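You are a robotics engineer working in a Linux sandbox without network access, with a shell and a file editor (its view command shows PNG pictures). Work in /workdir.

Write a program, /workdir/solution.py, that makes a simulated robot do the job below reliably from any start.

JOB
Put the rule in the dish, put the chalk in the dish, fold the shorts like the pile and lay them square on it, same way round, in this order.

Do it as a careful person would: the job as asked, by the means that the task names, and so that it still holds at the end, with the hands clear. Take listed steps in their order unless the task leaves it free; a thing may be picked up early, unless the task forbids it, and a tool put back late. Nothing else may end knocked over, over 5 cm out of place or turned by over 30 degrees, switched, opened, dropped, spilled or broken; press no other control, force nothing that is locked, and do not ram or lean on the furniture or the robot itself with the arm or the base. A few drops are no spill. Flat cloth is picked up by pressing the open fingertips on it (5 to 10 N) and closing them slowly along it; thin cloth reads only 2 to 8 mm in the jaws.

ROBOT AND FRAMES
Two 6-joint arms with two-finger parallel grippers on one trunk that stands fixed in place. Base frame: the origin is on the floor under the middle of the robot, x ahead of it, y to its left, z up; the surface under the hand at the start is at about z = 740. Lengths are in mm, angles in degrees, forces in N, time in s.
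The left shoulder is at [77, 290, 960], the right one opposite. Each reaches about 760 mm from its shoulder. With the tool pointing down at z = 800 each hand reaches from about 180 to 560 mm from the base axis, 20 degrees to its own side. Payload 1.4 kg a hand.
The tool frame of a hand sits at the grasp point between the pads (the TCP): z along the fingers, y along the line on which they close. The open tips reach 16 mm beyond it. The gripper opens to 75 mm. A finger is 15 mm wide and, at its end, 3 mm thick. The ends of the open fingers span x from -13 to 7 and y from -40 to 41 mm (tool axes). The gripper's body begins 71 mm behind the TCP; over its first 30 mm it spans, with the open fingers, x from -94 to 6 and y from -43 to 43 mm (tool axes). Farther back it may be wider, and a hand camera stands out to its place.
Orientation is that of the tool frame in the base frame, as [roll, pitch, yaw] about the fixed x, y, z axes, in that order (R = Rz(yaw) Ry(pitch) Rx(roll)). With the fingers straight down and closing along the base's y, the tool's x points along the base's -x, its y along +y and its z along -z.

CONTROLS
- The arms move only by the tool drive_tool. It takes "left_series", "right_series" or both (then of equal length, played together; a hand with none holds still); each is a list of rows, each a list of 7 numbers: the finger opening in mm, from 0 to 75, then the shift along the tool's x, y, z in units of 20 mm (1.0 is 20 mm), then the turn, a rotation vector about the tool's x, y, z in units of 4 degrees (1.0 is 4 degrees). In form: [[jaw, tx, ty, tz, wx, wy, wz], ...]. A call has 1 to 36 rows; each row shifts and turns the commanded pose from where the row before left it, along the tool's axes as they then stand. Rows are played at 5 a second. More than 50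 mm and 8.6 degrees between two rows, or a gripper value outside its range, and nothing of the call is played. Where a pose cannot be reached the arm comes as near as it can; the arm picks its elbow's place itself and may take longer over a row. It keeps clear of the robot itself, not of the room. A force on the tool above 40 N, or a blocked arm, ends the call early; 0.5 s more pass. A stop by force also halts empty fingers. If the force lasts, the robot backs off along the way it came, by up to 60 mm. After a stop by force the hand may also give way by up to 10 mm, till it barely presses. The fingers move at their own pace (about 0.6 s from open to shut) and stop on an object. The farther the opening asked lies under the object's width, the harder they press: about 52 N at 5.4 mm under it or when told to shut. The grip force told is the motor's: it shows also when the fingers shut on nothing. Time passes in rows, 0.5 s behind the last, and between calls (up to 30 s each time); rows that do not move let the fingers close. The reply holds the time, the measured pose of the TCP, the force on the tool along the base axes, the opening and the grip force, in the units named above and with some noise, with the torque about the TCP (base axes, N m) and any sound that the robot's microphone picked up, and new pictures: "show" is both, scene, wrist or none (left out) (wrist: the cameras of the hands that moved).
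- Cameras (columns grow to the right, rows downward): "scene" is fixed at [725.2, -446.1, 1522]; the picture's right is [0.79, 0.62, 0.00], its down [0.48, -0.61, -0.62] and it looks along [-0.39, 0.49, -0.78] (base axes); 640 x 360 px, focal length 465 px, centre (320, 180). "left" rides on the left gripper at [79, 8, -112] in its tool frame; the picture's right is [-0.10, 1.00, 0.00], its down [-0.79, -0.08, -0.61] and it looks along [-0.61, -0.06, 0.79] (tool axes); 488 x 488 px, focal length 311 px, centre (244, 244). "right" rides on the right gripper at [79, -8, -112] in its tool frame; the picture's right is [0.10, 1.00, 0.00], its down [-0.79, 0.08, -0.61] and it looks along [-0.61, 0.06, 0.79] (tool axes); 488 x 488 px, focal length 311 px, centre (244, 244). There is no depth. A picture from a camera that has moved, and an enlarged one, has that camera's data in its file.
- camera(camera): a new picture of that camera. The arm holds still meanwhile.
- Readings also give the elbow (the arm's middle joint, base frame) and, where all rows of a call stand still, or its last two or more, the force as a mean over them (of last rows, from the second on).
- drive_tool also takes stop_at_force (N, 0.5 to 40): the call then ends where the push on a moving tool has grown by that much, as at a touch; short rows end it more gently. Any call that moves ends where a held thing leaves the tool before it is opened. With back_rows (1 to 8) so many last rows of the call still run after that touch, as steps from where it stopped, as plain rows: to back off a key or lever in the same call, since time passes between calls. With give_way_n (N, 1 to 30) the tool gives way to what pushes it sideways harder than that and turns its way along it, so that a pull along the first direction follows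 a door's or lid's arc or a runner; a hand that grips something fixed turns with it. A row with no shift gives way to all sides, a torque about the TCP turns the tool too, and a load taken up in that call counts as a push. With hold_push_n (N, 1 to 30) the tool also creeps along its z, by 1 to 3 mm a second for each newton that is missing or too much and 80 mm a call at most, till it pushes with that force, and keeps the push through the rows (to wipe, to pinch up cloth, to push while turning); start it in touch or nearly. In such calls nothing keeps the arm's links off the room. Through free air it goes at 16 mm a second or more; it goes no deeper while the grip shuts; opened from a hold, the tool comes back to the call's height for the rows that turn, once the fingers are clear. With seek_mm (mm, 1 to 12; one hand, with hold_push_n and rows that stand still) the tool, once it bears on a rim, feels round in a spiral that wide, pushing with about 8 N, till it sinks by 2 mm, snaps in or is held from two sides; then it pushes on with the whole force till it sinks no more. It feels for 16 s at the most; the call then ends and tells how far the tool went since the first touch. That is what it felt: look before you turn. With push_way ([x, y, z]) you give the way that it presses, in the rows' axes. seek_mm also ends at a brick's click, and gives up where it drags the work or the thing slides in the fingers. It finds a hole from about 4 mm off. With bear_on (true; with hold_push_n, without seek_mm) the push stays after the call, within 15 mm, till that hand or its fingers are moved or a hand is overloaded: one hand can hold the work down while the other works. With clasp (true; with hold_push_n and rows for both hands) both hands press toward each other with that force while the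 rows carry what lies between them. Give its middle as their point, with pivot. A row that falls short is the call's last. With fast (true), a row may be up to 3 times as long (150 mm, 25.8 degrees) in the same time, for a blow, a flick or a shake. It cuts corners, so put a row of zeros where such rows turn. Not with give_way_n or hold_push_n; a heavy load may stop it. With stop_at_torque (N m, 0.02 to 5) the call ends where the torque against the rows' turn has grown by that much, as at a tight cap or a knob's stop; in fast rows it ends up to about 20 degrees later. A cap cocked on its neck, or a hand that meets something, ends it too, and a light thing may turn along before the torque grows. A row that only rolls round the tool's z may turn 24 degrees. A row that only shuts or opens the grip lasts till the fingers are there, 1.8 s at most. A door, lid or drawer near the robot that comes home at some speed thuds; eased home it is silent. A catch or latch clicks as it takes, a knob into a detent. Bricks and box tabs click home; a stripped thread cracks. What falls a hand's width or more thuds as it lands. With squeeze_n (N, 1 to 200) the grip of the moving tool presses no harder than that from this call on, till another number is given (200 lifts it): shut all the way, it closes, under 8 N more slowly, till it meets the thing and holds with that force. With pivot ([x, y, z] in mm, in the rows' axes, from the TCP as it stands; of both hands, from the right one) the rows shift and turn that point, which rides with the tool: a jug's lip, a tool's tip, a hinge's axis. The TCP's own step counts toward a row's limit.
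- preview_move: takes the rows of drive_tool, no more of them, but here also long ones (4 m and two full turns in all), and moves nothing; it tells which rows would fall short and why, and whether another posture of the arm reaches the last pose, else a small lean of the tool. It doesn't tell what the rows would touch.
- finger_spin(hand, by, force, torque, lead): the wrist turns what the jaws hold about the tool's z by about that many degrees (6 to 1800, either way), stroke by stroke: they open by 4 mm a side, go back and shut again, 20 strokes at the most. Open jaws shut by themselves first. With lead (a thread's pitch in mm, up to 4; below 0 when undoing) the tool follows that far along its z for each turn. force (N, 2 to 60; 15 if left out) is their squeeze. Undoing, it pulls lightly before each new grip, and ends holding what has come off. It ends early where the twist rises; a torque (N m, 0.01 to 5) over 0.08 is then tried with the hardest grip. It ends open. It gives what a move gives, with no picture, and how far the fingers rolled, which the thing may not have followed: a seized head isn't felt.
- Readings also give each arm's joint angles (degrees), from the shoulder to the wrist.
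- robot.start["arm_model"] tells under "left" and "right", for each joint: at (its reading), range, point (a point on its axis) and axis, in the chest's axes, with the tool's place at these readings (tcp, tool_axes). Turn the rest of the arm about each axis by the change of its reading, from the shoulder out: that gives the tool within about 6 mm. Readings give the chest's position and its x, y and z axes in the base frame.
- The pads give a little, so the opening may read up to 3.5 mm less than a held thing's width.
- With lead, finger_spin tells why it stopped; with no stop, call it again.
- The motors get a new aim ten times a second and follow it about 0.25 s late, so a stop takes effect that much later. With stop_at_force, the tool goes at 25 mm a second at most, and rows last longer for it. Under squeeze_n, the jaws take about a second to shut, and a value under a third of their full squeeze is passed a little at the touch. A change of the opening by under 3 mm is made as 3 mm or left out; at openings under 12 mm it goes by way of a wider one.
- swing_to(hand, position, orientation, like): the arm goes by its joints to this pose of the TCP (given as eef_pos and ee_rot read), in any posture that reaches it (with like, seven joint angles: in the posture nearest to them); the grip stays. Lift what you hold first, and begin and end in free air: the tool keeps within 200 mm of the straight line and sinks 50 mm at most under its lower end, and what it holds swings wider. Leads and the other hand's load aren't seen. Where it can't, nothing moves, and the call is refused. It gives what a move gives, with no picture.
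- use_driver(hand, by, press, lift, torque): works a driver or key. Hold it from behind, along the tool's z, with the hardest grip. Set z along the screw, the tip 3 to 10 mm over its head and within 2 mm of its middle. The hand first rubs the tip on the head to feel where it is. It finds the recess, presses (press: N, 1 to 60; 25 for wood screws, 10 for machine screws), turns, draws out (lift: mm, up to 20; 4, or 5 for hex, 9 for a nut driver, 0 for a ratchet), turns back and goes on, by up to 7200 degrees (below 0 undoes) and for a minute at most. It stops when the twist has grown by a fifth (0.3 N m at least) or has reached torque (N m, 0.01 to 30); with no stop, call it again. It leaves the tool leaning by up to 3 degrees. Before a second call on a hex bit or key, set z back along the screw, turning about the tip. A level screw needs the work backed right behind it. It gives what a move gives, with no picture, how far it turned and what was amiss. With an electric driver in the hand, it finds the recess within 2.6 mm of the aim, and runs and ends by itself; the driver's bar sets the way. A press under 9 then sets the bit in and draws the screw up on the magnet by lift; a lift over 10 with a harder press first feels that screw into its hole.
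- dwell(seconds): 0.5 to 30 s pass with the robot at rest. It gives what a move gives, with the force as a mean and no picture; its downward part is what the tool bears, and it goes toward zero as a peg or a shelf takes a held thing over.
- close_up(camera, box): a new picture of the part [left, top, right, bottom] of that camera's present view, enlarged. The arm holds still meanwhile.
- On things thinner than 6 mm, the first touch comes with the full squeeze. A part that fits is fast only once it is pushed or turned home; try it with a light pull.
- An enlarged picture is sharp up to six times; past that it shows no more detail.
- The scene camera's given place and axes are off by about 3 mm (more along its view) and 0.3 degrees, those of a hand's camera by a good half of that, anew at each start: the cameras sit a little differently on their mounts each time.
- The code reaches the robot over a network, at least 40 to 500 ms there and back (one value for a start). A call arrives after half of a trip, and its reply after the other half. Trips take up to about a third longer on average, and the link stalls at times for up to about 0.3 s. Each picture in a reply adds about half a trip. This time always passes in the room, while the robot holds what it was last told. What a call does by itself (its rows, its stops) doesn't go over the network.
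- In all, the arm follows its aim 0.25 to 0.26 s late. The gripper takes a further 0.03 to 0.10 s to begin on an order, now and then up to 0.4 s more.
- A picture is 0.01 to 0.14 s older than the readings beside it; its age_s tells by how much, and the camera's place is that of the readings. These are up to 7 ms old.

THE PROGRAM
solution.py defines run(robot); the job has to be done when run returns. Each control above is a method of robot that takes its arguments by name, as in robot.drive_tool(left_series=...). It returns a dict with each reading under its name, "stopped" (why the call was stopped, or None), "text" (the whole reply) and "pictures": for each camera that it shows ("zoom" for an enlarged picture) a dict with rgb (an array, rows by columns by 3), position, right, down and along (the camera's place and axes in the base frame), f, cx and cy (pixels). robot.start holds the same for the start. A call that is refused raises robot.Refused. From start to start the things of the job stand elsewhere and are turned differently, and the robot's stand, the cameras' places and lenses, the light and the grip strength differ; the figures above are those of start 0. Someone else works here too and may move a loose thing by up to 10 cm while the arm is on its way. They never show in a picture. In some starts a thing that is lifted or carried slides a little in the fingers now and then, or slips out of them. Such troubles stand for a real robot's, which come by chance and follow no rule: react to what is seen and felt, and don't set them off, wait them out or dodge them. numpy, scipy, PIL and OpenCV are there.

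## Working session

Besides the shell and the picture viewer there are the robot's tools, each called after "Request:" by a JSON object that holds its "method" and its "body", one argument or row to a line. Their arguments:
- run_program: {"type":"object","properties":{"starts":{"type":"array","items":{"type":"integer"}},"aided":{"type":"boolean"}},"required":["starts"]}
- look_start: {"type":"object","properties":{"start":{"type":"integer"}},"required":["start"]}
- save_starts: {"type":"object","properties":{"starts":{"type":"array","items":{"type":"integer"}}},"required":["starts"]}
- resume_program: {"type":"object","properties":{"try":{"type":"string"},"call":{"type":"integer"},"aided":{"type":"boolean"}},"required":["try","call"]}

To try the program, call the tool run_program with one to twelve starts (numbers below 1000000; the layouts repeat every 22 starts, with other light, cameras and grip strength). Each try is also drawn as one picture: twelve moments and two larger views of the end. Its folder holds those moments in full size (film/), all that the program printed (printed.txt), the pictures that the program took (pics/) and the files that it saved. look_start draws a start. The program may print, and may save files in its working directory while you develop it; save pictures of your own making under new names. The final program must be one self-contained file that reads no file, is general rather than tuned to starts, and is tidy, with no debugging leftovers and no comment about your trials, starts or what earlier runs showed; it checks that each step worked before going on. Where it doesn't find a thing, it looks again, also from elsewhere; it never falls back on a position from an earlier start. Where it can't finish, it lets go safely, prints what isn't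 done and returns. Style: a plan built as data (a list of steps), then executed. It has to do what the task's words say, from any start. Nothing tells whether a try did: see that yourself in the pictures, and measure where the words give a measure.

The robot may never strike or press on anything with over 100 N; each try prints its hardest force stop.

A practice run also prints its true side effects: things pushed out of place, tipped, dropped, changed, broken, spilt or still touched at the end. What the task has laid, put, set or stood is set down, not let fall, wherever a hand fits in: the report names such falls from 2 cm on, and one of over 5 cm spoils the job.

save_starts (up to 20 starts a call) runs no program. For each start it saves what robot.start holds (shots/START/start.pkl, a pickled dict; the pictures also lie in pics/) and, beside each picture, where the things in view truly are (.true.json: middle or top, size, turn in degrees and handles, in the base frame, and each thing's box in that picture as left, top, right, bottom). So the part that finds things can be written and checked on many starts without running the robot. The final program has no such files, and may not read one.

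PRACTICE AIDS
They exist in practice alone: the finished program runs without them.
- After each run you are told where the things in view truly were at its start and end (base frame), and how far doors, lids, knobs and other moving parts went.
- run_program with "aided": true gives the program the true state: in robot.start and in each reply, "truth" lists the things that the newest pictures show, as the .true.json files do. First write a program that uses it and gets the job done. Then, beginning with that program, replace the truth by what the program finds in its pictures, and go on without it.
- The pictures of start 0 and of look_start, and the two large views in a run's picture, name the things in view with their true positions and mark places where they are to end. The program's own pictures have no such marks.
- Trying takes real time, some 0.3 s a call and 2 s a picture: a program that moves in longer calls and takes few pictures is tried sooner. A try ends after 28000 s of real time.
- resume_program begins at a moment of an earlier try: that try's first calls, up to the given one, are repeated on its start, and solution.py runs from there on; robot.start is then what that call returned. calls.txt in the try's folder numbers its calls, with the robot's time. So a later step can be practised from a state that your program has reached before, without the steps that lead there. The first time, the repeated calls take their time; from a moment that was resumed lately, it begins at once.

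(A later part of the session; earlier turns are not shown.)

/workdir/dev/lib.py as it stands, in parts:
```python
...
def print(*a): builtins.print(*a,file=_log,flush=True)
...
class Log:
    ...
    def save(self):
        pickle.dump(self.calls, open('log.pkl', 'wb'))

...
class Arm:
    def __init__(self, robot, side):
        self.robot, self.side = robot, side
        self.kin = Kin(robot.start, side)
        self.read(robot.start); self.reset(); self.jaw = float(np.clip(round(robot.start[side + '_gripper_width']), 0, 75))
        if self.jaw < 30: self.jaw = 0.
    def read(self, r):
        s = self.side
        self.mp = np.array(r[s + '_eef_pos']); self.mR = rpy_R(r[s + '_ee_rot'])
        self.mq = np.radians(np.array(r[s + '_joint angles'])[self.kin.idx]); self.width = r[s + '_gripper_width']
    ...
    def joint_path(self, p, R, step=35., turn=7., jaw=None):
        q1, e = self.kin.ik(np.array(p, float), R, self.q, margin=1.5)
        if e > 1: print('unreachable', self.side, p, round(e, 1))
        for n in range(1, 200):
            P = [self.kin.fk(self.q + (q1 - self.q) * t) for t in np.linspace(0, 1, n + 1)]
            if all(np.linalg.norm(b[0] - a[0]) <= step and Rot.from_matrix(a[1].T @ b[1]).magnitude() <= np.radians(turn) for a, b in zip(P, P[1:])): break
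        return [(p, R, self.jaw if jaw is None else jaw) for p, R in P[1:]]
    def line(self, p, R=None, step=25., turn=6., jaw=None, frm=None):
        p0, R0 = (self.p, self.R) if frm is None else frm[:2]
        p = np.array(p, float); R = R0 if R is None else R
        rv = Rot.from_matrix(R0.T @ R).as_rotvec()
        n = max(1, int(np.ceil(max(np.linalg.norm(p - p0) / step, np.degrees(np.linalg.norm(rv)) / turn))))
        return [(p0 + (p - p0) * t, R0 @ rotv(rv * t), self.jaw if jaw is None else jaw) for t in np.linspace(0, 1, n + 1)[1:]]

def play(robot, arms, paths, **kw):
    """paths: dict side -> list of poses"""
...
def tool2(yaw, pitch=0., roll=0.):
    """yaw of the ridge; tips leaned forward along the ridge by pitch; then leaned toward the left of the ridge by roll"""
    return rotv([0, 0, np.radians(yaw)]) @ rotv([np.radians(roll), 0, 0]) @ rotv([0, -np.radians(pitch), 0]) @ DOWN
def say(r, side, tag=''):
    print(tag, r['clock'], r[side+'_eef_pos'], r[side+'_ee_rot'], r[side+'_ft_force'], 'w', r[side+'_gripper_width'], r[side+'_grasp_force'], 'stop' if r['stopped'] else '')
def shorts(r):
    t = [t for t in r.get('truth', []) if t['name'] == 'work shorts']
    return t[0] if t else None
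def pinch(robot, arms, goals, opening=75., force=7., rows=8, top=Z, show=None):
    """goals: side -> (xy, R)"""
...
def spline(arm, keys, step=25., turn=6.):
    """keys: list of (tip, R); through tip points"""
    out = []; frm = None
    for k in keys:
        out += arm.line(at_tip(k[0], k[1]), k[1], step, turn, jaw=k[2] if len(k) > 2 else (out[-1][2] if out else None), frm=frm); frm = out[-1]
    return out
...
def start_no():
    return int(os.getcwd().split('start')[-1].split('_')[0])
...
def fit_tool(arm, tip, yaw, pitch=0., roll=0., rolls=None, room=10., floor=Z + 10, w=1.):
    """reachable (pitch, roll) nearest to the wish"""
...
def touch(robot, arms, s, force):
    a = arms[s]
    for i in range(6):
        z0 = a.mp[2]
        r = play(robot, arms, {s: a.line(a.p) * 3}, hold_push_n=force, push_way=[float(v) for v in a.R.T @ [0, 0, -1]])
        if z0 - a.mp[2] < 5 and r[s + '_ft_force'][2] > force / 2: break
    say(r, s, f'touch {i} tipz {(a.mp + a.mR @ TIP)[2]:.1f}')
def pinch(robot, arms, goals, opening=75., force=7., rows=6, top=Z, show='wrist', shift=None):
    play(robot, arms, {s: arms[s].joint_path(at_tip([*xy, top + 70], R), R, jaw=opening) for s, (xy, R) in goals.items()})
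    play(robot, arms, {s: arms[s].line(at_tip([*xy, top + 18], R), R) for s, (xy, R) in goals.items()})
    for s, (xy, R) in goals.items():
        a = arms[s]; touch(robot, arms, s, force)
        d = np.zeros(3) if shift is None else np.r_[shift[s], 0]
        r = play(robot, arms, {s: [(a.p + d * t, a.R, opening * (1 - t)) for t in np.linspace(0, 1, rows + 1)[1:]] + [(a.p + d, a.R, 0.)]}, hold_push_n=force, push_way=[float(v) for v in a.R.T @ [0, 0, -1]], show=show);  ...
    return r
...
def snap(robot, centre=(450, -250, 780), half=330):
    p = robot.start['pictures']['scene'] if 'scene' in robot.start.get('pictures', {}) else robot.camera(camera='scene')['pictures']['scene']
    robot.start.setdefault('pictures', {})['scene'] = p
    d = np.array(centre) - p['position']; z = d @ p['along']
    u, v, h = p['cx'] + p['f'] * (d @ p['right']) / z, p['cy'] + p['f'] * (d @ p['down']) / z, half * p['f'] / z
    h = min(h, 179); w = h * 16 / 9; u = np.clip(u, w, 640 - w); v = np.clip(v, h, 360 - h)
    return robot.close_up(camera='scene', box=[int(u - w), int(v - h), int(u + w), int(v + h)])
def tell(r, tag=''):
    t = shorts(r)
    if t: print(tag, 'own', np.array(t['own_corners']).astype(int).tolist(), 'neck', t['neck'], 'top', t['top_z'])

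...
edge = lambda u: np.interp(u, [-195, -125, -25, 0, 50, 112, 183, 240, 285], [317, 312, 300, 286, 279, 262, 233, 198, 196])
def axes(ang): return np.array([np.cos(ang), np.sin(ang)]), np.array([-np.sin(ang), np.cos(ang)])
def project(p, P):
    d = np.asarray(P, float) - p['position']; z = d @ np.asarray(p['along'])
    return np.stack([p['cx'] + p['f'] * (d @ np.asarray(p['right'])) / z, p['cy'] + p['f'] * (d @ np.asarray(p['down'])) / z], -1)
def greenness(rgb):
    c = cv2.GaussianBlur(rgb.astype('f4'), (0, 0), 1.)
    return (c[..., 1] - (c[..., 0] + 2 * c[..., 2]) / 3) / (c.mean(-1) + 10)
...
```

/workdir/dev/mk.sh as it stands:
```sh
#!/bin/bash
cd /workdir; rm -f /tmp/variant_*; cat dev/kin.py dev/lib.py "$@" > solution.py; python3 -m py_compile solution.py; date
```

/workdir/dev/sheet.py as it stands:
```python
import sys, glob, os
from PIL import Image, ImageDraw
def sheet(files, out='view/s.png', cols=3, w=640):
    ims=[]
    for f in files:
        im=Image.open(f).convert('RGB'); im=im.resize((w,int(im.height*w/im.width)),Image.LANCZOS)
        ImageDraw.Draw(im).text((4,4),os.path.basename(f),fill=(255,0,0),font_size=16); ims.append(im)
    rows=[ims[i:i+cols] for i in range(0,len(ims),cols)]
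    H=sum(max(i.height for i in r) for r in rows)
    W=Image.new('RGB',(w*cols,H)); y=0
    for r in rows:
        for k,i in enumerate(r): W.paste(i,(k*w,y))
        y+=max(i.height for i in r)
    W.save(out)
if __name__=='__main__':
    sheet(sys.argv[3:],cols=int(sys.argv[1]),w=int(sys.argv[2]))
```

View /workdir/view/s.png

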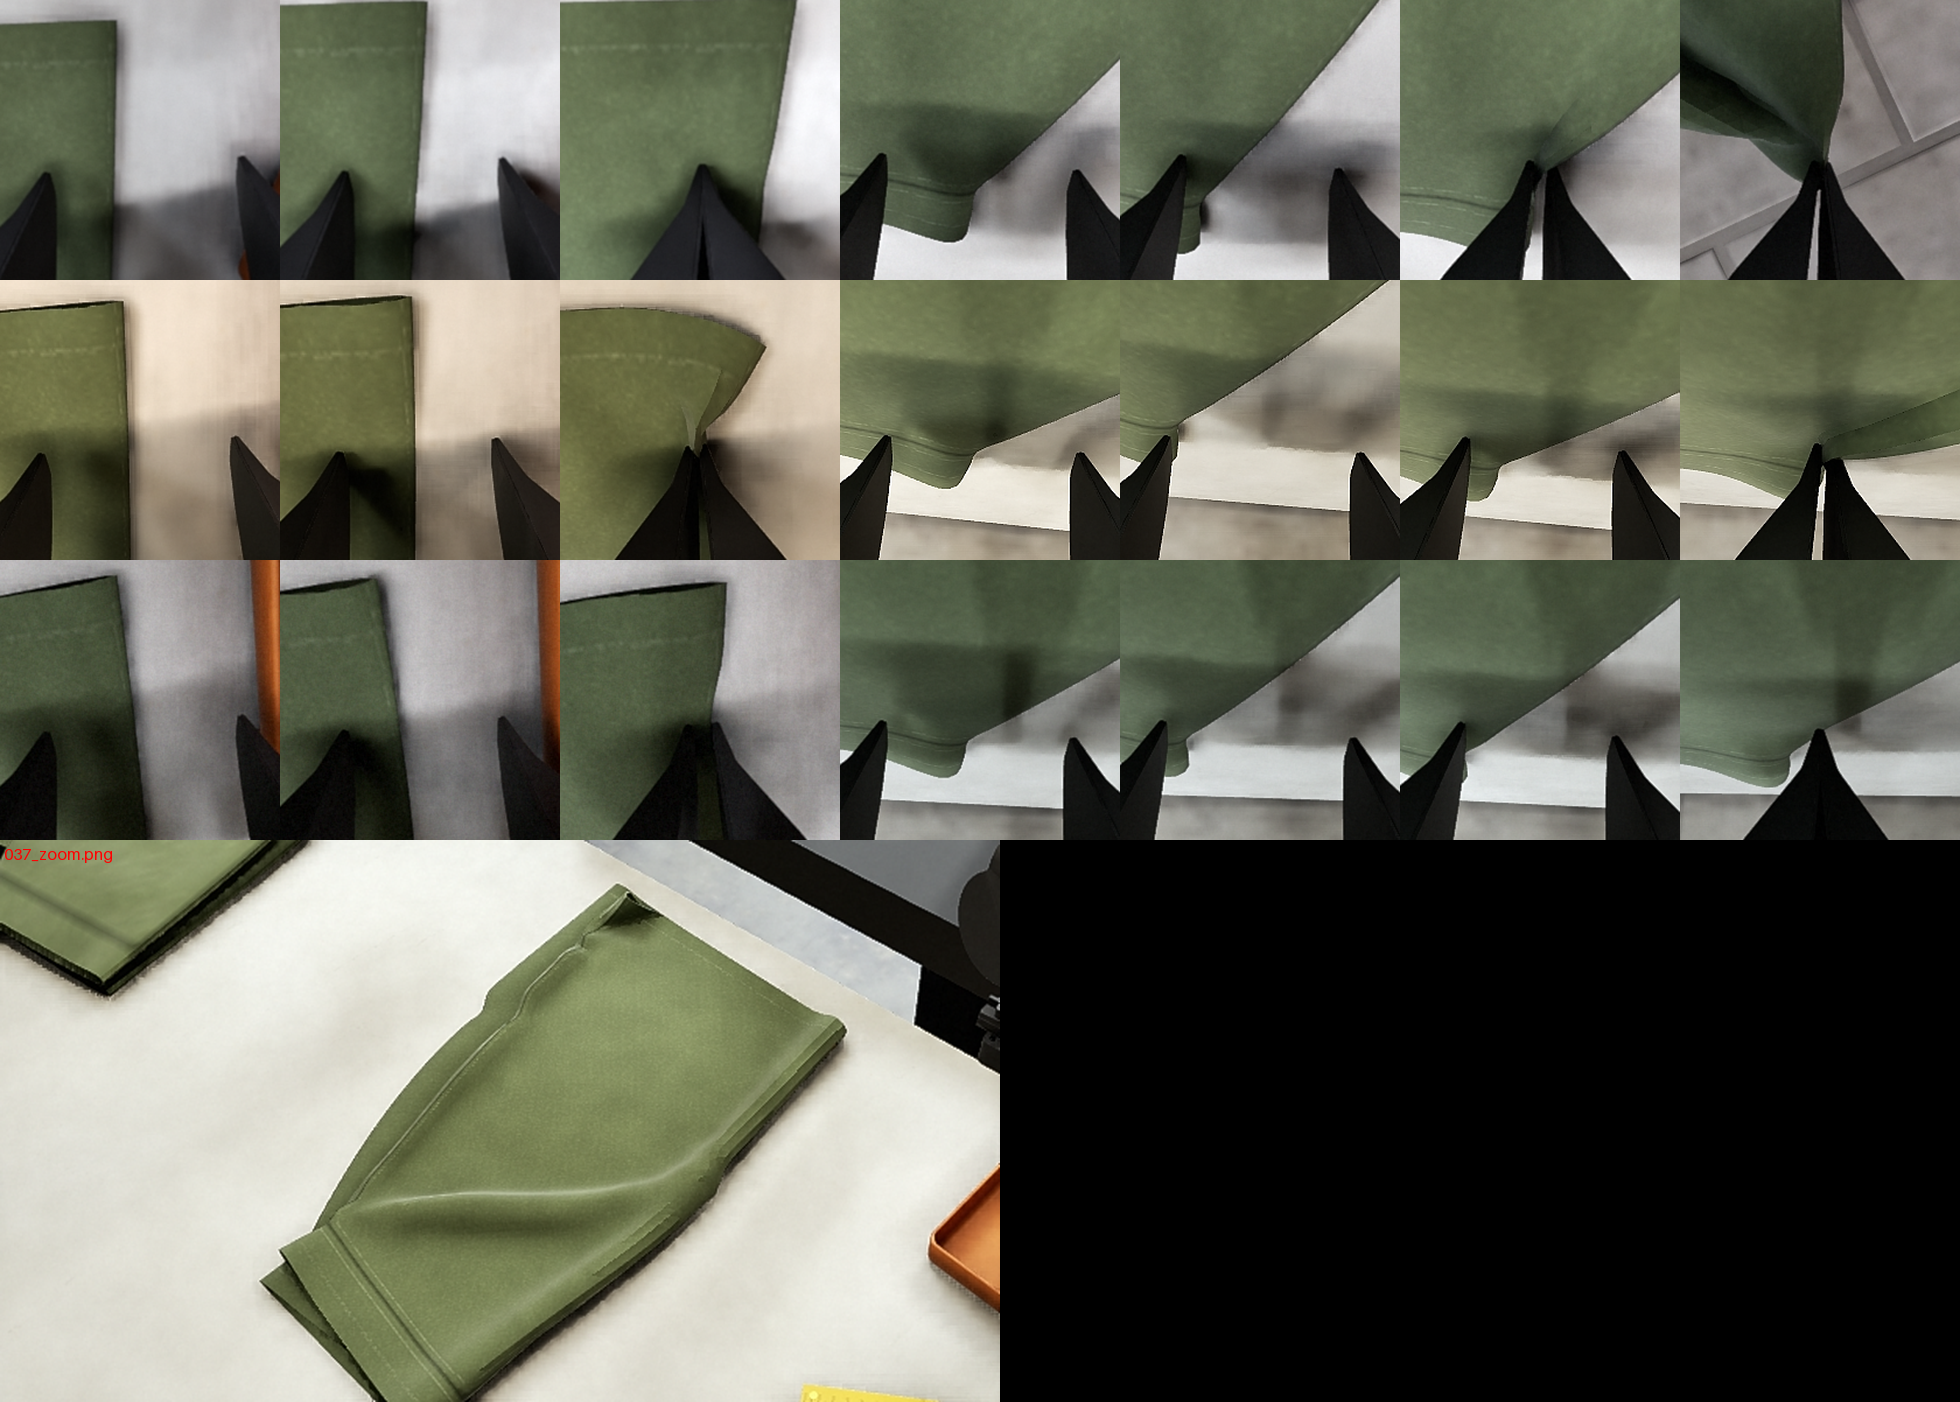

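```bash
cd /workdir; cat > dev/e8.py <<'E'
def edge_dist(pic, xy, out, z, slope=0.):
    """signed distance from xy outward to the cloth's edge"""
    along = np.array([out[1], -out[0]]); t = np.arange(-26, -9, 2.); v = np.arange(-55, 35.1, .5)
    P = xy + t[:, None, None] * along + (v[None, :, None] + slope * t[:, None, None]) * out
    uv = project(pic, np.concatenate([P, np.full(P.shape[:2] + (1,), z)], -1)).astype('f4')
    g = cv2.remap(greenness(pic['rgb']), uv[..., 0] - .5, uv[..., 1] - .5, cv2.INTER_LINEAR) > .13
    return np.median(v[0] + g.sum(1) * .5)
def finger(a, opening, measured=True):
    p, R = (a.mp, a.mR) if measured else (a.p, a.R)
    return p + R @ [0, opening / 2, 16]
def at_finger(f, R, opening): return np.array(f, float) - R @ [0, opening / 2, 16]
def scoop(robot, arms, s, xy, R, out, depth, opening, force, slope, mode):
    a = arms[s]; f = np.r_[xy + out * 14, Z]
    play(robot, arms, {s: a.joint_path(at_finger(f + [0, 0, 50], R, opening), R, jaw=opening)})
    for i in range(3):
        play(robot, arms, {s: a.line(at_finger(f + [0, 0, 14], R, opening), R)})
        touch(robot, arms, s, force)
        ft = finger(a, opening); pic = robot.camera(camera=s)['pictures'][s]; e = -edge_dist(pic, ft[:2], out, ft[2] + 2, slope)
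        print('  e', e, ft.round(1))
        if 5 <= e <= 26: break
        f = np.r_[ft[:2] - out * (e - 14), ft[2] - 3]
        play(robot, arms, {s: a.line(a.p + [0, 0, 12])})
    R = a.R; f0 = finger(a, opening); d = np.r_[-out * (e + depth), 0]
    if mode == 'sync': seq = [(t, opening * (1 - t)) for t in (.17, .33, .5, .66)] + [(.85, 0.), (1, 0.), (1, 0.)]
    elif mode == 'first': seq = [(t, opening) for t in (.2, .4, .6, .8, 1)] + [(1, opening * .7), (1, opening * .4), (1, 0.), (1, 0.)]
    path = [(at_finger(f0 + d * t, R, j), R, j) for t, j in seq]
    r = play(robot, arms, {s: path}, hold_push_n=force, push_way=[float(v) for v in R.T @ [0, 0, -1]], show='wrist')
    w, g = r[s + '_gripper_width'], r[s + '_grasp_force']; moved = (finger(a, 0) - f0)[:2] @ -out
    r = play(robot, arms, {s: a.line(a.p + np.r_[out * depth * .6, 35])}, show='wrist')
    print('RESULT', s, 'e', e, 'moved', round(moved, 1), 'shut', w, g, 'lifted', r[s + '_gripper_width'], r[s + '_grasp_force'])
    play(robot, arms, {s: a.line(a.p + np.r_[-out * depth * .6, -25])})
    play(robot, arms, {s: a.line(a.p, jaw=30.) * 2 + a.line(a.p + [0, 0, 60], jaw=30.)})
    return ft[:2] - out * e
def body(robot, arms):
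    L, R = arms['left'], arms['right']
    o = np.array(shorts(robot.start)['centre'][:2]) - [468, -260]
    U, V = axes(np.radians(-5)); C = np.array([425, -257]) + o
    play(robot, arms, {'left': L.joint_path([330, 250, 950], tool2(0)), 'right': R.joint_path([400, -200, 950], tool2(0, 15))})
    P = [(-10, 22, 40., 'sync'), (-20, 22, 40., 'sync'), (-35, 22, 40., 'first'), (-20, 18, 30., 'first')]
    k = [15, 46, 3, 39].index(start_no())
    for i in range(4):
        roll, depth, opening, mode = P[(i + k) % 4]
        for s, u in (('left', [-120, -60, -100, -70][i]), ('right', [160, 130, 170, 140][i] + (40 if o[0] < 0 else 0))):
            xy = C + U * u + V * edge(u)
            Rt, p, r = fit_tool(arms[s], [*(xy + V * 10), Z + 25], -5, (0 if xy[0] > 300 else -10), roll, rolls=[roll], floor=Z + 30, room=6); print('TRY', s, u, p, roll, depth, opening, mode)
            scoop(robot, arms, s, xy, Rt, V, depth, opening, 6., (edge(u) - edge(u - 20)) / 20, mode)
            play(robot, arms, {s: arms[s].joint_path(*{'left': ([330, 150, 880], tool2(0)), 'right': ([520, -200, 880], tool2(0, 25))}[s])})
    snap(robot)
E
dev/mk.sh dev/e8.py
```

```text
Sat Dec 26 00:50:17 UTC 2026
```

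Request:
{"method": "run_program", "body": {
  "starts": [15,46,3,39],
  "aided": true
}}

```text
start 15: the program ran to its end; ended at 129 s after 92 calls; force stops 1, the hardest at 40 N; side effects: none; picture: runs/016_start15/film.png
truly, at the start (base frame, mm): rule middle [545.0, 255.0, 751.0], turned 124.0 degrees; crew dish top [301.0, 183.0, 744.0], turned -90.0 degrees; chalk middle [520.0, 63.0, 751.0], turned -24.0 degrees; work shorts middle [468.0, -260.0, 743.0], its own corners (two of the hem, then the upper outer ends) [[259.0, 77.0, 746.0], [203.0, -555.0, 746.0], [691.0, -479.0, 747.0], [725.0, -87.0, 751.0]], the middle of its top edge [709.0, -281.0, 742.0], 100% lying open; dish middle [301.0, 183.0, 754.0], turned -90.0 degrees
truly, at the end (base frame, mm): rule middle [545.0, 255.0, 751.0], turned 124.0 degrees; crew dish top [301.0, 183.0, 744.0], turned -90.0 degrees; chalk middle [520.0, 63.0, 751.0], turned -24.0 degrees; work shorts middle [477.0, -251.0, 743.0], its own corners (two of the hem, then the upper outer ends) [[314.0, 103.0, 743.0], [207.0, -546.0, 744.0], [689.0, -474.0, 746.0], [729.0, -85.0, 749.0]], the middle of its top edge [711.0, -280.0, 742.0], 99% lying open; dish middle [301.0, 183.0, 754.0], turned -90.0 degrees

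start 46: the program ran to its end; ended at 144 s after 96 calls; force stops 1, the hardest at 40 N; side effects: none; picture: runs/016_start46/film.png
truly, at the start (base frame, mm): rule middle [495.0, 193.0, 751.0], turned -60.0 degrees; crew dish top [293.0, 205.0, 744.0], turned -95.0 degrees; chalk middle [626.0, 181.0, 751.0], turned 99.0 degrees; work shorts middle [468.0, -260.0, 743.0], its own corners (two of the hem, then the upper outer ends) [[259.0, 77.0, 746.0], [203.0, -555.0, 746.0], [691.0, -479.0, 747.0], [725.0, -87.0, 751.0]], the middle of its top edge [709.0, -281.0, 742.0], 100% lying open; dish middle [293.0, 205.0, 754.0], turned -95.0 degrees
truly, at the end (base frame, mm): rule middle [495.0, 193.0, 751.0], turned -60.0 degrees; crew dish top [293.0, 205.0, 744.0], turned -95.0 degrees; chalk middle [626.0, 181.0, 751.0], turned 99.0 degrees; work shorts middle [479.0, -238.0, 743.0], its own corners (two of the hem, then the upper outer ends) [[316.0, 105.0, 751.0], [214.0, -535.0, 744.0], [699.0, -452.0, 746.0], [720.0, -60.0, 748.0]], the middle of its top edge [714.0, -257.0, 742.0], 98% lying open; dish middle [293.0, 205.0, 754.0], turned -95.0 degrees

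start 3: the program ran to its end; ended at 122 s after 78 calls; force stops 1, the hardest at 40 N; side effects: none; picture: runs/016_start3/film.png
truly, at the start (base frame, mm): rule middle [464.0, 37.0, 751.0], turned 145.0 degrees; crew dish top [281.0, 158.0, 744.0], turned -112.0 degrees; chalk middle [546.0, 201.0, 751.0], turned -170.0 degrees; work shorts middle [418.0, -310.0, 743.0], its own corners (two of the hem, then the upper outer ends) [[209.0, 27.0, 746.0], [153.0, -605.0, 746.0], [641.0, -529.0, 747.0], [675.0, -137.0, 751.0]], the middle of its top edge [659.0, -331.0, 742.0], 100% lying open; dish middle [281.0, 158.0, 754.0], turned -112.0 degrees
truly, at the end (base frame, mm): rule middle [464.0, 37.0, 751.0], turned 145.0 degrees; crew dish top [280.0, 160.0, 744.0], turned -112.0 degrees; chalk middle [546.0, 201.0, 751.0], turned -170.0 degrees; work shorts middle [426.0, -298.0, 743.0], its own corners (two of the hem, then the upper outer ends) [[238.0, 40.0, 742.0], [163.0, -595.0, 744.0], [649.0, -511.0, 746.0], [663.0, -119.0, 749.0]], the middle of its top edge [662.0, -315.0, 742.0], 98% lying open; dish middle [280.0, 160.0, 754.0], turned -112.0 degrees

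start 39: the program ran to its end; ended at 115 s after 91 calls; force stops 1, the hardest at 40 N; side effects: none; picture: runs/016_start39/film.png
truly, at the start (base frame, mm): rule middle [414.0, 109.0, 751.0], turned -93.0 degrees; crew dish top [276.0, 115.0, 744.0], turned -97.0 degrees; chalk middle [483.0, 79.0, 751.0], turned -121.0 degrees; work shorts middle [418.0, -310.0, 743.0], its own corners (two of the hem, then the upper outer ends) [[209.0, 27.0, 746.0], [153.0, -605.0, 746.0], [641.0, -529.0, 747.0], [675.0, -137.0, 751.0]], the middle of its top edge [659.0, -331.0, 742.0], 100% lying open; dish middle [276.0, 115.0, 754.0], turned -97.0 degrees
truly, at the end (base frame, mm): rule middle [414.0, 109.0, 751.0], turned -93.0 degrees; chalk middle [483.0, 79.0, 751.0], turned -121.0 degrees; work shorts middle [431.0, -284.0, 743.0], its own corners (two of the hem, then the upper outer ends) [[242.0, 52.0, 741.0], [161.0, -576.0, 744.0], [649.0, -504.0, 746.0], [681.0, -112.0, 749.0]], the middle of its top edge [668.0, -308.0, 742.0], 99% lying open; dish middle [275.0, 118.0, 754.0], turned -96.0 degrees
```

```bash
cd /workdir; for d in runs/016_*; do echo $d; grep "TRY\|RESULT\|!\|reach" $d/my.txt | cut -c1-130; done
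```

```text
runs/016_start15
TRY left -120 0.0 -10 22 40.0 sync
RESULT left e 18.5 moved 38.4 shut 0.0 39.1 lifted 0.0 39.0
TRY right 160 40.0 -10 22 40.0 sync
RESULT right e 10.0 moved 25.8 shut 1.8 58.1 lifted 1.8 57.9
TRY left -60 0.0 -20 22 40.0 sync
RESULT left e 6.0 moved 28.8 shut 0.0 44.4 lifted 0.0 44.3
TRY right 130 44.0 -20 22 40.0 sync
RESULT right e 5.0 moved 22.3 shut 0.0 44.3 lifted 0.0 44.6
TRY left -100 0.0 -35 22 40.0 first
RESULT left e 12.0 moved 31.1 shut 0.0 44.6 lifted 0.0 44.4
  no reach right [616. -24. 765.] 52.0 -35 -5.1
TRY right 170 52.0 -35 22 40.0 first
  ! ['stops so far: 1, the hardest at 40 N', 'stopped in row 9 (right hand): the force on the tool passed its limit at 40 N (the r
RESULT right e 11.5 moved 24.2 shut 8.0 0.0 lifted 0.0 44.5
TRY left -70 0.0 -20 18 30.0 first
RESULT left e 9.5 moved 34.0 shut 3.1 6.3 lifted 2.0 57.8
TRY right 140 46.0 -20 18 30.0 first
RESULT right e 14.0 moved 32.6 shut 3.4 19.5 lifted 3.4 19.7
runs/016_start3
TRY left -120 -10.0 -35 22 40.0 first
  ! ['stops so far: 1, the hardest at 40 N', 'stopped in row 5 (left hand): the force on the tool passed its limit at 40 N (the re
RESULT left e 17.5 moved 30.0 shut 39.8 0.0 lifted 0.0 39.4
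TRY right 200 40.0 -35 22 40.0 first
RESULT right e 17.0 moved 42.5 shut 2.5 50.9 lifted 2.5 51.0
TRY left -60 0.0 -20 18 30.0 first
RESULT left e 22.5 moved 48.4 shut 4.1 15.0 lifted 2.5 6.4
TRY right 170 30.0 -20 18 30.0 first
RESULT right e 11.0 moved 27.8 shut 2.1 51.1 lifted 2.1 51.6
TRY left -100 0.0 -10 22 40.0 sync
RESULT left e 25.0 moved 45.7 shut 0.0 38.5 lifted 0.0 38.6
TRY right 210 28.0 -10 22 40.0 sync
RESULT right e 18.0 moved 34.0 shut 2.5 51.2 lifted 2.5 50.8
TRY left -70 0.0 -20 22 40.0 sync
RESULT left e 21.0 moved 48.4 shut 2.3 50.8 lifted 2.3 50.9
TRY right 180 32.0 -20 22 40.0 sync
RESULT right e 5.5 moved 27.3 shut 1.8 50.7 lifted 1.8 50.5
runs/016_start39
TRY left -120 -10.0 -20 18 30.0 first
RESULT left e 14.5 moved 29.5 shut 0.0 40.3 lifted 0.0 39.9
TRY right 200 34.0 -20 18 30.0 first
RESULT right e 13.5 moved 31.3 shut 3.2 7.7 lifted 3.2 6.2
TRY left -60 0.0 -10 22 40.0 sync
RESULT left e 18.0 moved 39.1 shut 0.0 40.3 lifted 0.0 40.2
TRY right 170 24.0 -10 22 40.0 sync
  ! ['stopped in row 2 (right hand): the held thing left the tool; the commanded pose is now the measured one']
RESULT right e 12.5 moved 26.7 shut 5.4 7.3 lifted 0.0 40.0
TRY left -100 0.0 -20 22 40.0 sync
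RESULT left e 7.0 moved 28.4 shut 0.0 0.7 lifted 0.0 0.0
TRY right 210 34.0 -20 22 40.0 sync
RESULT right e 9.5 moved 29.2 shut 1.9 52.0 lifted 1.9 52.4
TRY left -70 0.0 -35 22 40.0 first
RESULT left e 8.5 moved 36.3 shut 2.2 43.6 lifted 2.2 43.8
TRY right 180 40.0 -35 22 40.0 first
  ! ['stops so far: 1, the hardest at 40 N', 'stopped in row 7 (right hand): the force on the tool passed its limit at 40 N (the r
RESULT right e 9.0 moved 27.3 shut 28.2 0.0 lifted 2.0 52.4
runs/016_start46
TRY left -120 0.0 -20 22 40.0 sync
RESULT left e 20.0 moved 42.9 shut 0.0 43.6 lifted 0.0 43.1
TRY right 160 46.0 -20 22 40.0 sync
RESULT right e 15.0 moved 31.6 shut 2.4 16.1 lifted 2.0 12.9
TRY left -60 0.0 -35 22 40.0 first
RESULT left e 9.0 moved 29.8 shut 0.0 43.3 lifted 0.0 42.9
  no reach right [578.  -5. 765.] 50.0 -35 -3.5
TRY right 130 50.0 -35 22 40.0 first
RESULT right e 11.5 moved 37.2 shut 3.2 55.3 lifted 3.2 56.1
TRY left -100 0.0 -20 18 30.0 first
RESULT left e 12.0 moved 35.2 shut 2.8 6.1 lifted 2.0 56.3
TRY right 170 48.0 -20 18 30.0 first
  ! ['stops so far: 1, the hardest at 40 N', 'stopped in row 2 (right hand): the force on the tool passed its limit at 40 N (the r
RESULT right e 13.0 moved 26.5 shut 2.8 6.3 lifted 2.8 6.3
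TRY left -70 0.0 -10 22 40.0 sync
RESULT left e 12.5 moved 31.7 shut 3.2 13.1 lifted 2.0 4.3
TRY right 140 38.0 -10 22 40.0 sync
RESULT right e 9.5 moved 25.6 shut 4.4 13.7 lifted 4.0 12.8
```

```bash
cd /workdir; cat > dev/t5.py <<'E'
import pickle,sys,numpy as np
from PIL import Image, ImageDraw
side=sys.argv[1]; runs=sys.argv[2:]
rows=[]
for run in runs:
    L=pickle.load(open(f'{run}/log.pkl','rb')); ims=[]
    for i,(n,kw,r) in enumerate(L):
        if 'hold_push_n' in kw and kw.get('show') and side+'_series' in kw:
            ims+= [(L[i-1][2]['pictures'][side]['rgb'],''),(r['pictures'][side]['rgb'],f"{r[side+'_gripper_width']} {r[side+'_grasp_force']}")]
    rows.append(ims)
S=240
W=Image.new('RGB',(S*max(map(len,rows)),S*len(rows)))
for j,ims in enumerate(rows):
    for i,(im,t) in enumerate(ims):
        a=Image.fromarray(im).crop((154,100,334,280)).resize((S,S),Image.LANCZOS); ImageDraw.Draw(a).text((3,3),t,fill=(255,0,0),font_size=16); W.paste(a,(i*S,j*S))
W.save('view/s.png')
E
python3 dev/t5.py left runs/016_start{15,3,39,46}
```

```text
(no output)
```

View /workdir/view/s.png

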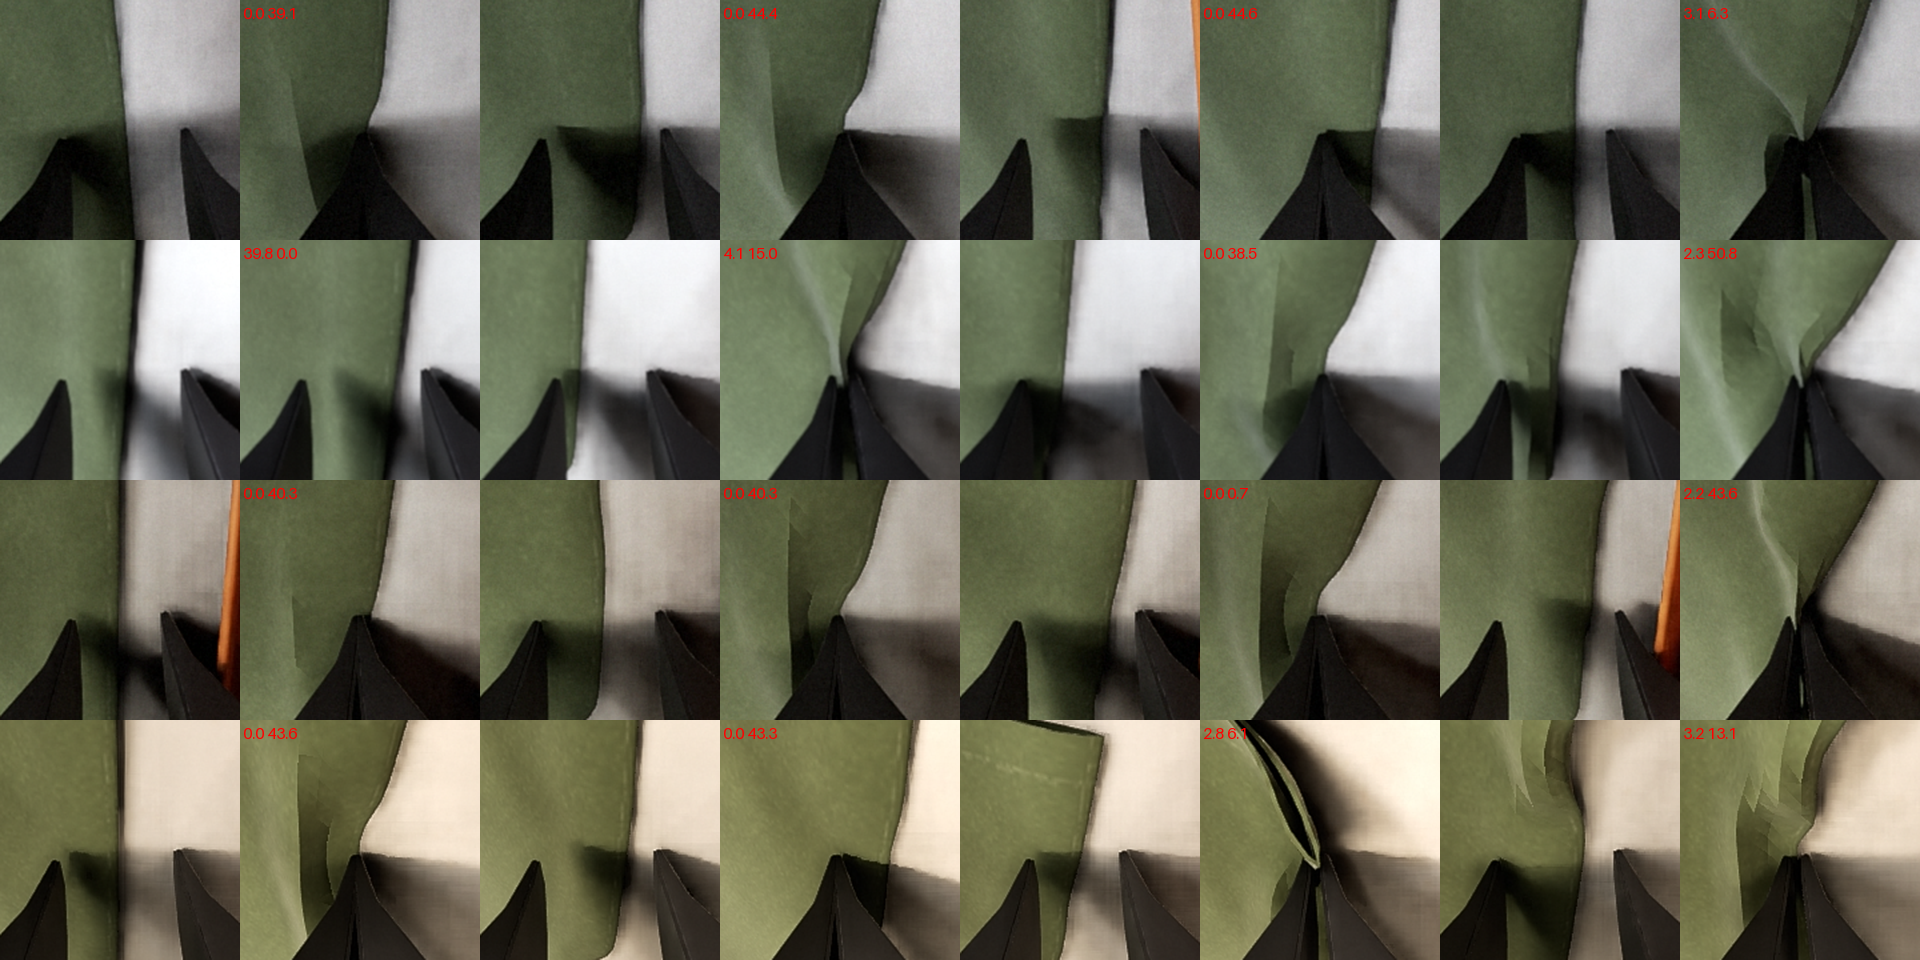

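```bash
cd /workdir; tail -3 runs/015_start46/calls.txt; cat > dev/e9.py <<'E'
def frame(robot):
    t = shorts(robot.start); hem, waist = np.array(t['own_corners'][1][:2]), np.array(t['own_corners'][2][:2])
    ang = np.arctan2(*(waist - hem)[::-1]) - np.arctan2(121, 480)
    U, V = axes(ang); return (hem + U * 195 + V * 317 + waist - U * 285 + V * 196) / 2, U, V, np.degrees(ang)
def body(robot, arms):
    L, R = arms['left'], arms['right']
    C, U, V, ang = frame(robot); print(C, ang)
    pile = [t for t in robot.start['truth'] if t['name'] == 'folded shorts'][0]; P = np.array(pile['centre'][:2]); pa = pile['yaw'] + 90; PU, PV = axes(np.radians(pa))
    play(robot, arms, {'right': R.joint_path([400, -300, 950], tool2(-60, 15))})
    vg = -135
    xy = C + U * 12 + V * vg; Rt = tool2(ang - 90, 30)
    pinch(robot, arms, {'right': (xy, Rt)}, top=Z + 6); snap(robot)
    f = lambda tip, yaw, roll=0: (tip, fit_tool(R, tip, yaw, 30, roll)[0])
    r = play(robot, arms, {'right': spline(R, [f([*(xy + U * 60), Z + 120], ang - 90), f([*(xy + U * 100), Z + 290], ang - 90, 20)])}, show='wrist'); snap(robot); say(r, 'right')
    end = P + PV * (158 + vg) + PU * (-139 + 35)
    r = play(robot, arms, {'right': spline(R, [f([560, -400, 1040], -90, 50), f([*(end + PU * 215), 1040], pa - 90, 80)])}, show='wrist'); snap(robot, (480, -700, 850), 300); say(r, 'right')
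    r = play(robot, arms, {'right': spline(R, [f([*(end + PU * 215), 1010], pa - 90, 80), f([*(end + PU * 110), 895], pa - 90, 70)], step=15)}, show='wrist'); snap(robot, (480, -700, 850), 300); say(r, 'right')
    r = play(robot, arms, {'right': spline(R, [f([*(end), 795], pa - 90, 60)], step=15)}, show='wrist'); snap(robot, (480, -700, 850), 300); say(r, 'right')
    r = play(robot, arms, {'right': R.line(R.p, jaw=30.) * 3 + R.line(R.p - R.R[:, 2] * 70 + [0, 0, 20], jaw=30.)})
    r = play(robot, arms, {'right': R.joint_path([280, -500, 1000], tool2(-45, 10))}, show='both'); tell(r, 'end'); snap(robot, (470, -750, 780), 200)
E
dev/mk.sh dev/e9.py
```

```text
27 46.5 s drive_tool
28 50.7 s drive_tool
29 51.3 s close_up
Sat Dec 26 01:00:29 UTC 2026
```

Request:
{"method": "resume_program", "body": {
  "try": "015_start46",
  "call": 28,
  "aided": true
}}

```text
start 46: the program ran to its end; ended at 93 s after 22 calls; force stops 0; side effects: none; picture: runs/017_start46/film.png
truly, at the start (base frame, mm): rule middle [495.0, 193.0, 751.0], turned -60.0 degrees; crew dish top [293.0, 205.0, 744.0], turned -95.0 degrees; chalk middle [626.0, 181.0, 751.0], turned 99.0 degrees; work shorts middle [468.0, -260.0, 743.0], its own corners (two of the hem, then the upper outer ends) [[259.0, 77.0, 746.0], [203.0, -555.0, 746.0], [691.0, -479.0, 747.0], [725.0, -87.0, 751.0]], the middle of its top edge [709.0, -281.0, 742.0], 100% lying open; dish middle [293.0, 205.0, 754.0], turned -95.0 degrees
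truly, at the end (base frame, mm): rule middle [495.0, 193.0, 751.0], turned -60.0 degrees; crew dish top [293.0, 205.0, 744.0], turned -95.0 degrees; chalk middle [626.0, 181.0, 751.0], turned 99.0 degrees; work shorts middle [459.0, -160.0, 746.0], its own corners (two of the hem, then the upper outer ends) [[243.0, -274.0, 780.0], [210.0, -323.0, 743.0], [696.0, -245.0, 745.0], [672.0, -243.0, 761.0]], the middle of its top edge [711.0, -55.0, 755.0], 52% lying open; dish middle [293.0, 205.0, 754.0], turned -95.0 degrees; folded shorts middle [474.0, -753.0, 764.0], turned -83.0 degrees; folded shorts middle [456.0, -753.0, 748.0], turned -86.0 degrees
```

```bash
cd /workdir; cut -c1-170 runs/017_start46/my.txt; python3 dev/sheet.py 3 640 $(ls runs/017_*/pics/*zoom.png | tail -6)
```

```text
[430.66557015 -24.54205882] -5.030670192145977
unreachable right [ 431.48284335 -152.10511015  829.85640646] 95.4
  ! ['right hand out of reach, approached as far as the arm can: row 6 (row 6: joint 6 at its end (1 is at the shoulder); short by 23.0 mm and 5.0 degrees)']
  ! ['right hand out of reach, approached as far as the arm can: row 1 (row 1: joint 6 at its end (1 is at the shoulder); short by 19.0 mm and 2.0 degrees)']
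touch 5 tipz 777.0 65.6 [422.4, -164.1, 791.3] [-176.5, 26.2, 91.0] [-0.9, 1.2, 2.3] w 75.2 0.0 
shut 68.0 [422.2, -164.7, 784.3] [-176.5, 26.3, 91.0] [-1.8, -1.4, 1.5] w 0.0 42.6 
 71.8 [525.1, -165.9, 1041.2] [159.6, 1.4, 83.9] [-0.1, -0.1, -1.8] w 0.0 43.2 
 78.0 [564.0, -712.3, 1043.9] [99.0, 5.8, 66.7] [-4.5, 5.2, 1.2] w 0.0 43.0 
 82.0 [461.8, -723.1, 903.0] [107.3, 9.3, 67.4] [0.0, -0.1, 2.0] w 0.0 43.1 
 85.4 [355.4, -739.7, 807.9] [115.8, 14.7, 69.2] [-1.1, -1.0, 1.2] w 0.0 42.6 
end own [[243, -274, 780], [210, -323, 743], [696, -245, 745], [672, -243, 761]] neck [711.0, -55.0, 755.0] top 780.0
```

View /workdir/view/s.png

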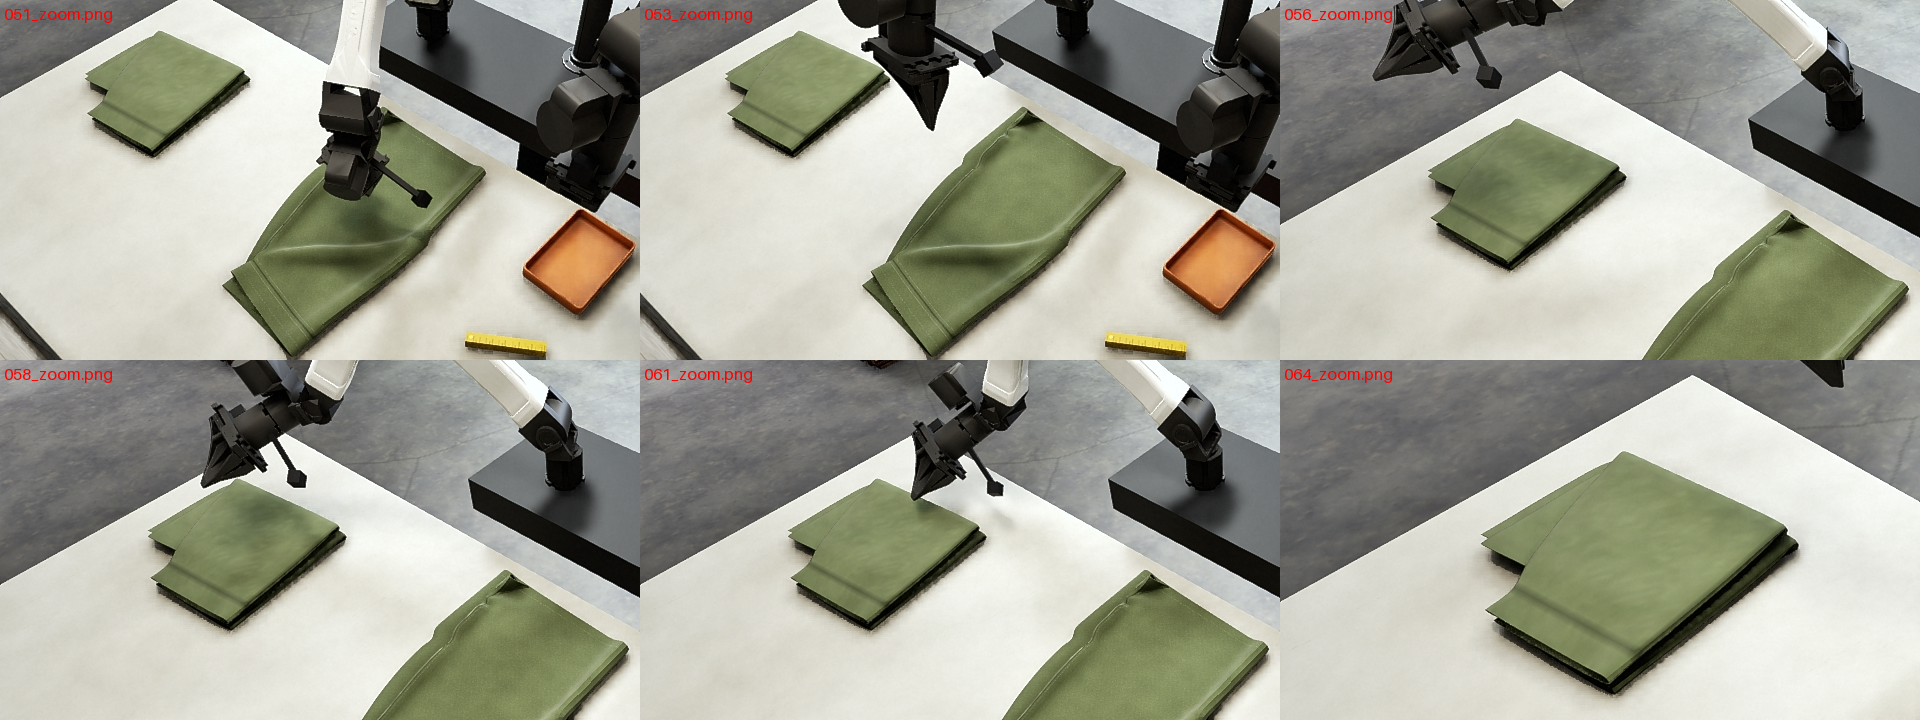

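```bash
cd /workdir; python3 - <<'E'
s=open('dev/e9.py').read()
s=s.replace("Rt = tool2(ang - 90, 30)","Rt = tool2(-86, 15)").replace("fit_tool(R, tip, yaw, 30, roll)","fit_tool(R, tip, yaw, 15, roll)").replace("ang - 90","-86")
open('dev/e9.py','w').write(s)
E
dev/mk.sh dev/e9.py
```

```text
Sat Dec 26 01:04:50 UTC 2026
```

Request:
{"method": "resume_program", "body": {
  "try": "015_start46",
  "call": 28,
  "aided": true
}}

```text
start 46: the program ran to its end; ended at 97 s after 20 calls; force stops 0; side effects: none; picture: runs/018_start46/film.png
truly, at the start (base frame, mm): rule middle [495.0, 193.0, 751.0], turned -60.0 degrees; crew dish top [293.0, 205.0, 744.0], turned -95.0 degrees; chalk middle [626.0, 181.0, 751.0], turned 99.0 degrees; work shorts middle [468.0, -260.0, 743.0], its own corners (two of the hem, then the upper outer ends) [[259.0, 77.0, 746.0], [203.0, -555.0, 746.0], [691.0, -479.0, 747.0], [725.0, -87.0, 751.0]], the middle of its top edge [709.0, -281.0, 742.0], 100% lying open; dish middle [293.0, 205.0, 754.0], turned -95.0 degrees
truly, at the end (base frame, mm): rule middle [495.0, 193.0, 751.0], turned -60.0 degrees; crew dish top [293.0, 205.0, 744.0], turned -95.0 degrees; chalk middle [626.0, 181.0, 751.0], turned 99.0 degrees; work shorts middle [513.0, -671.0, 776.0], its own corners (two of the hem, then the upper outer ends) [[553.0, -778.0, 774.0], [312.0, -530.0, 742.0], [758.0, -586.0, 741.0], [615.0, -789.0, 788.0]], the middle of its top edge [641.0, -735.0, 748.0], 41% lying open; dish middle [293.0, 205.0, 754.0], turned -95.0 degrees; folded shorts middle [474.0, -753.0, 764.0], turned -83.0 degrees; folded shorts middle [456.0, -753.0, 748.0], turned -86.0 degrees
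```

```bash
cd /workdir; cut -c1-170 runs/018_start46/my.txt; python3 dev/sheet.py 3 640 $(ls runs/018_*/pics/*zoom.png | tail -6)
```

```text
[430.66557015 -24.54205882] -5.030670192145977
touch 3 tipz 746.2 63.1 [417.6, -150.2, 761.7] [-178.9, 14.1, 95.1] [-3.7, -1.4, 10.0] w 74.8 0.0 
shut 72.3 [424.1, -148.7, 760.7] [179.6, 13.9, 94.3] [-0.3, 0.4, 8.7] w 3.2 55.9 
 76.4 [523.8, -163.2, 1033.0] [159.7, 11.7, 89.8] [0.2, 0.7, -3.7] w 3.2 56.0 
 82.5 [565.9, -716.5, 1033.0] [102.9, 3.0, 82.5] [-5.9, 7.5, -2.1] w 3.2 56.2 
 86.5 [459.9, -728.8, 900.1] [111.0, 5.0, 83.0] [1.0, -0.7, -0.7] w 3.2 56.1 
 90.0 [352.0, -744.8, 812.3] [119.9, 8.1, 84.8] [1.5, 0.6, 2.1] w 3.2 56.8 
end own [[553, -778, 774], [312, -530, 742], [758, -586, 741], [615, -789, 788]] neck [641.0, -735.0, 748.0] top 819.0
```

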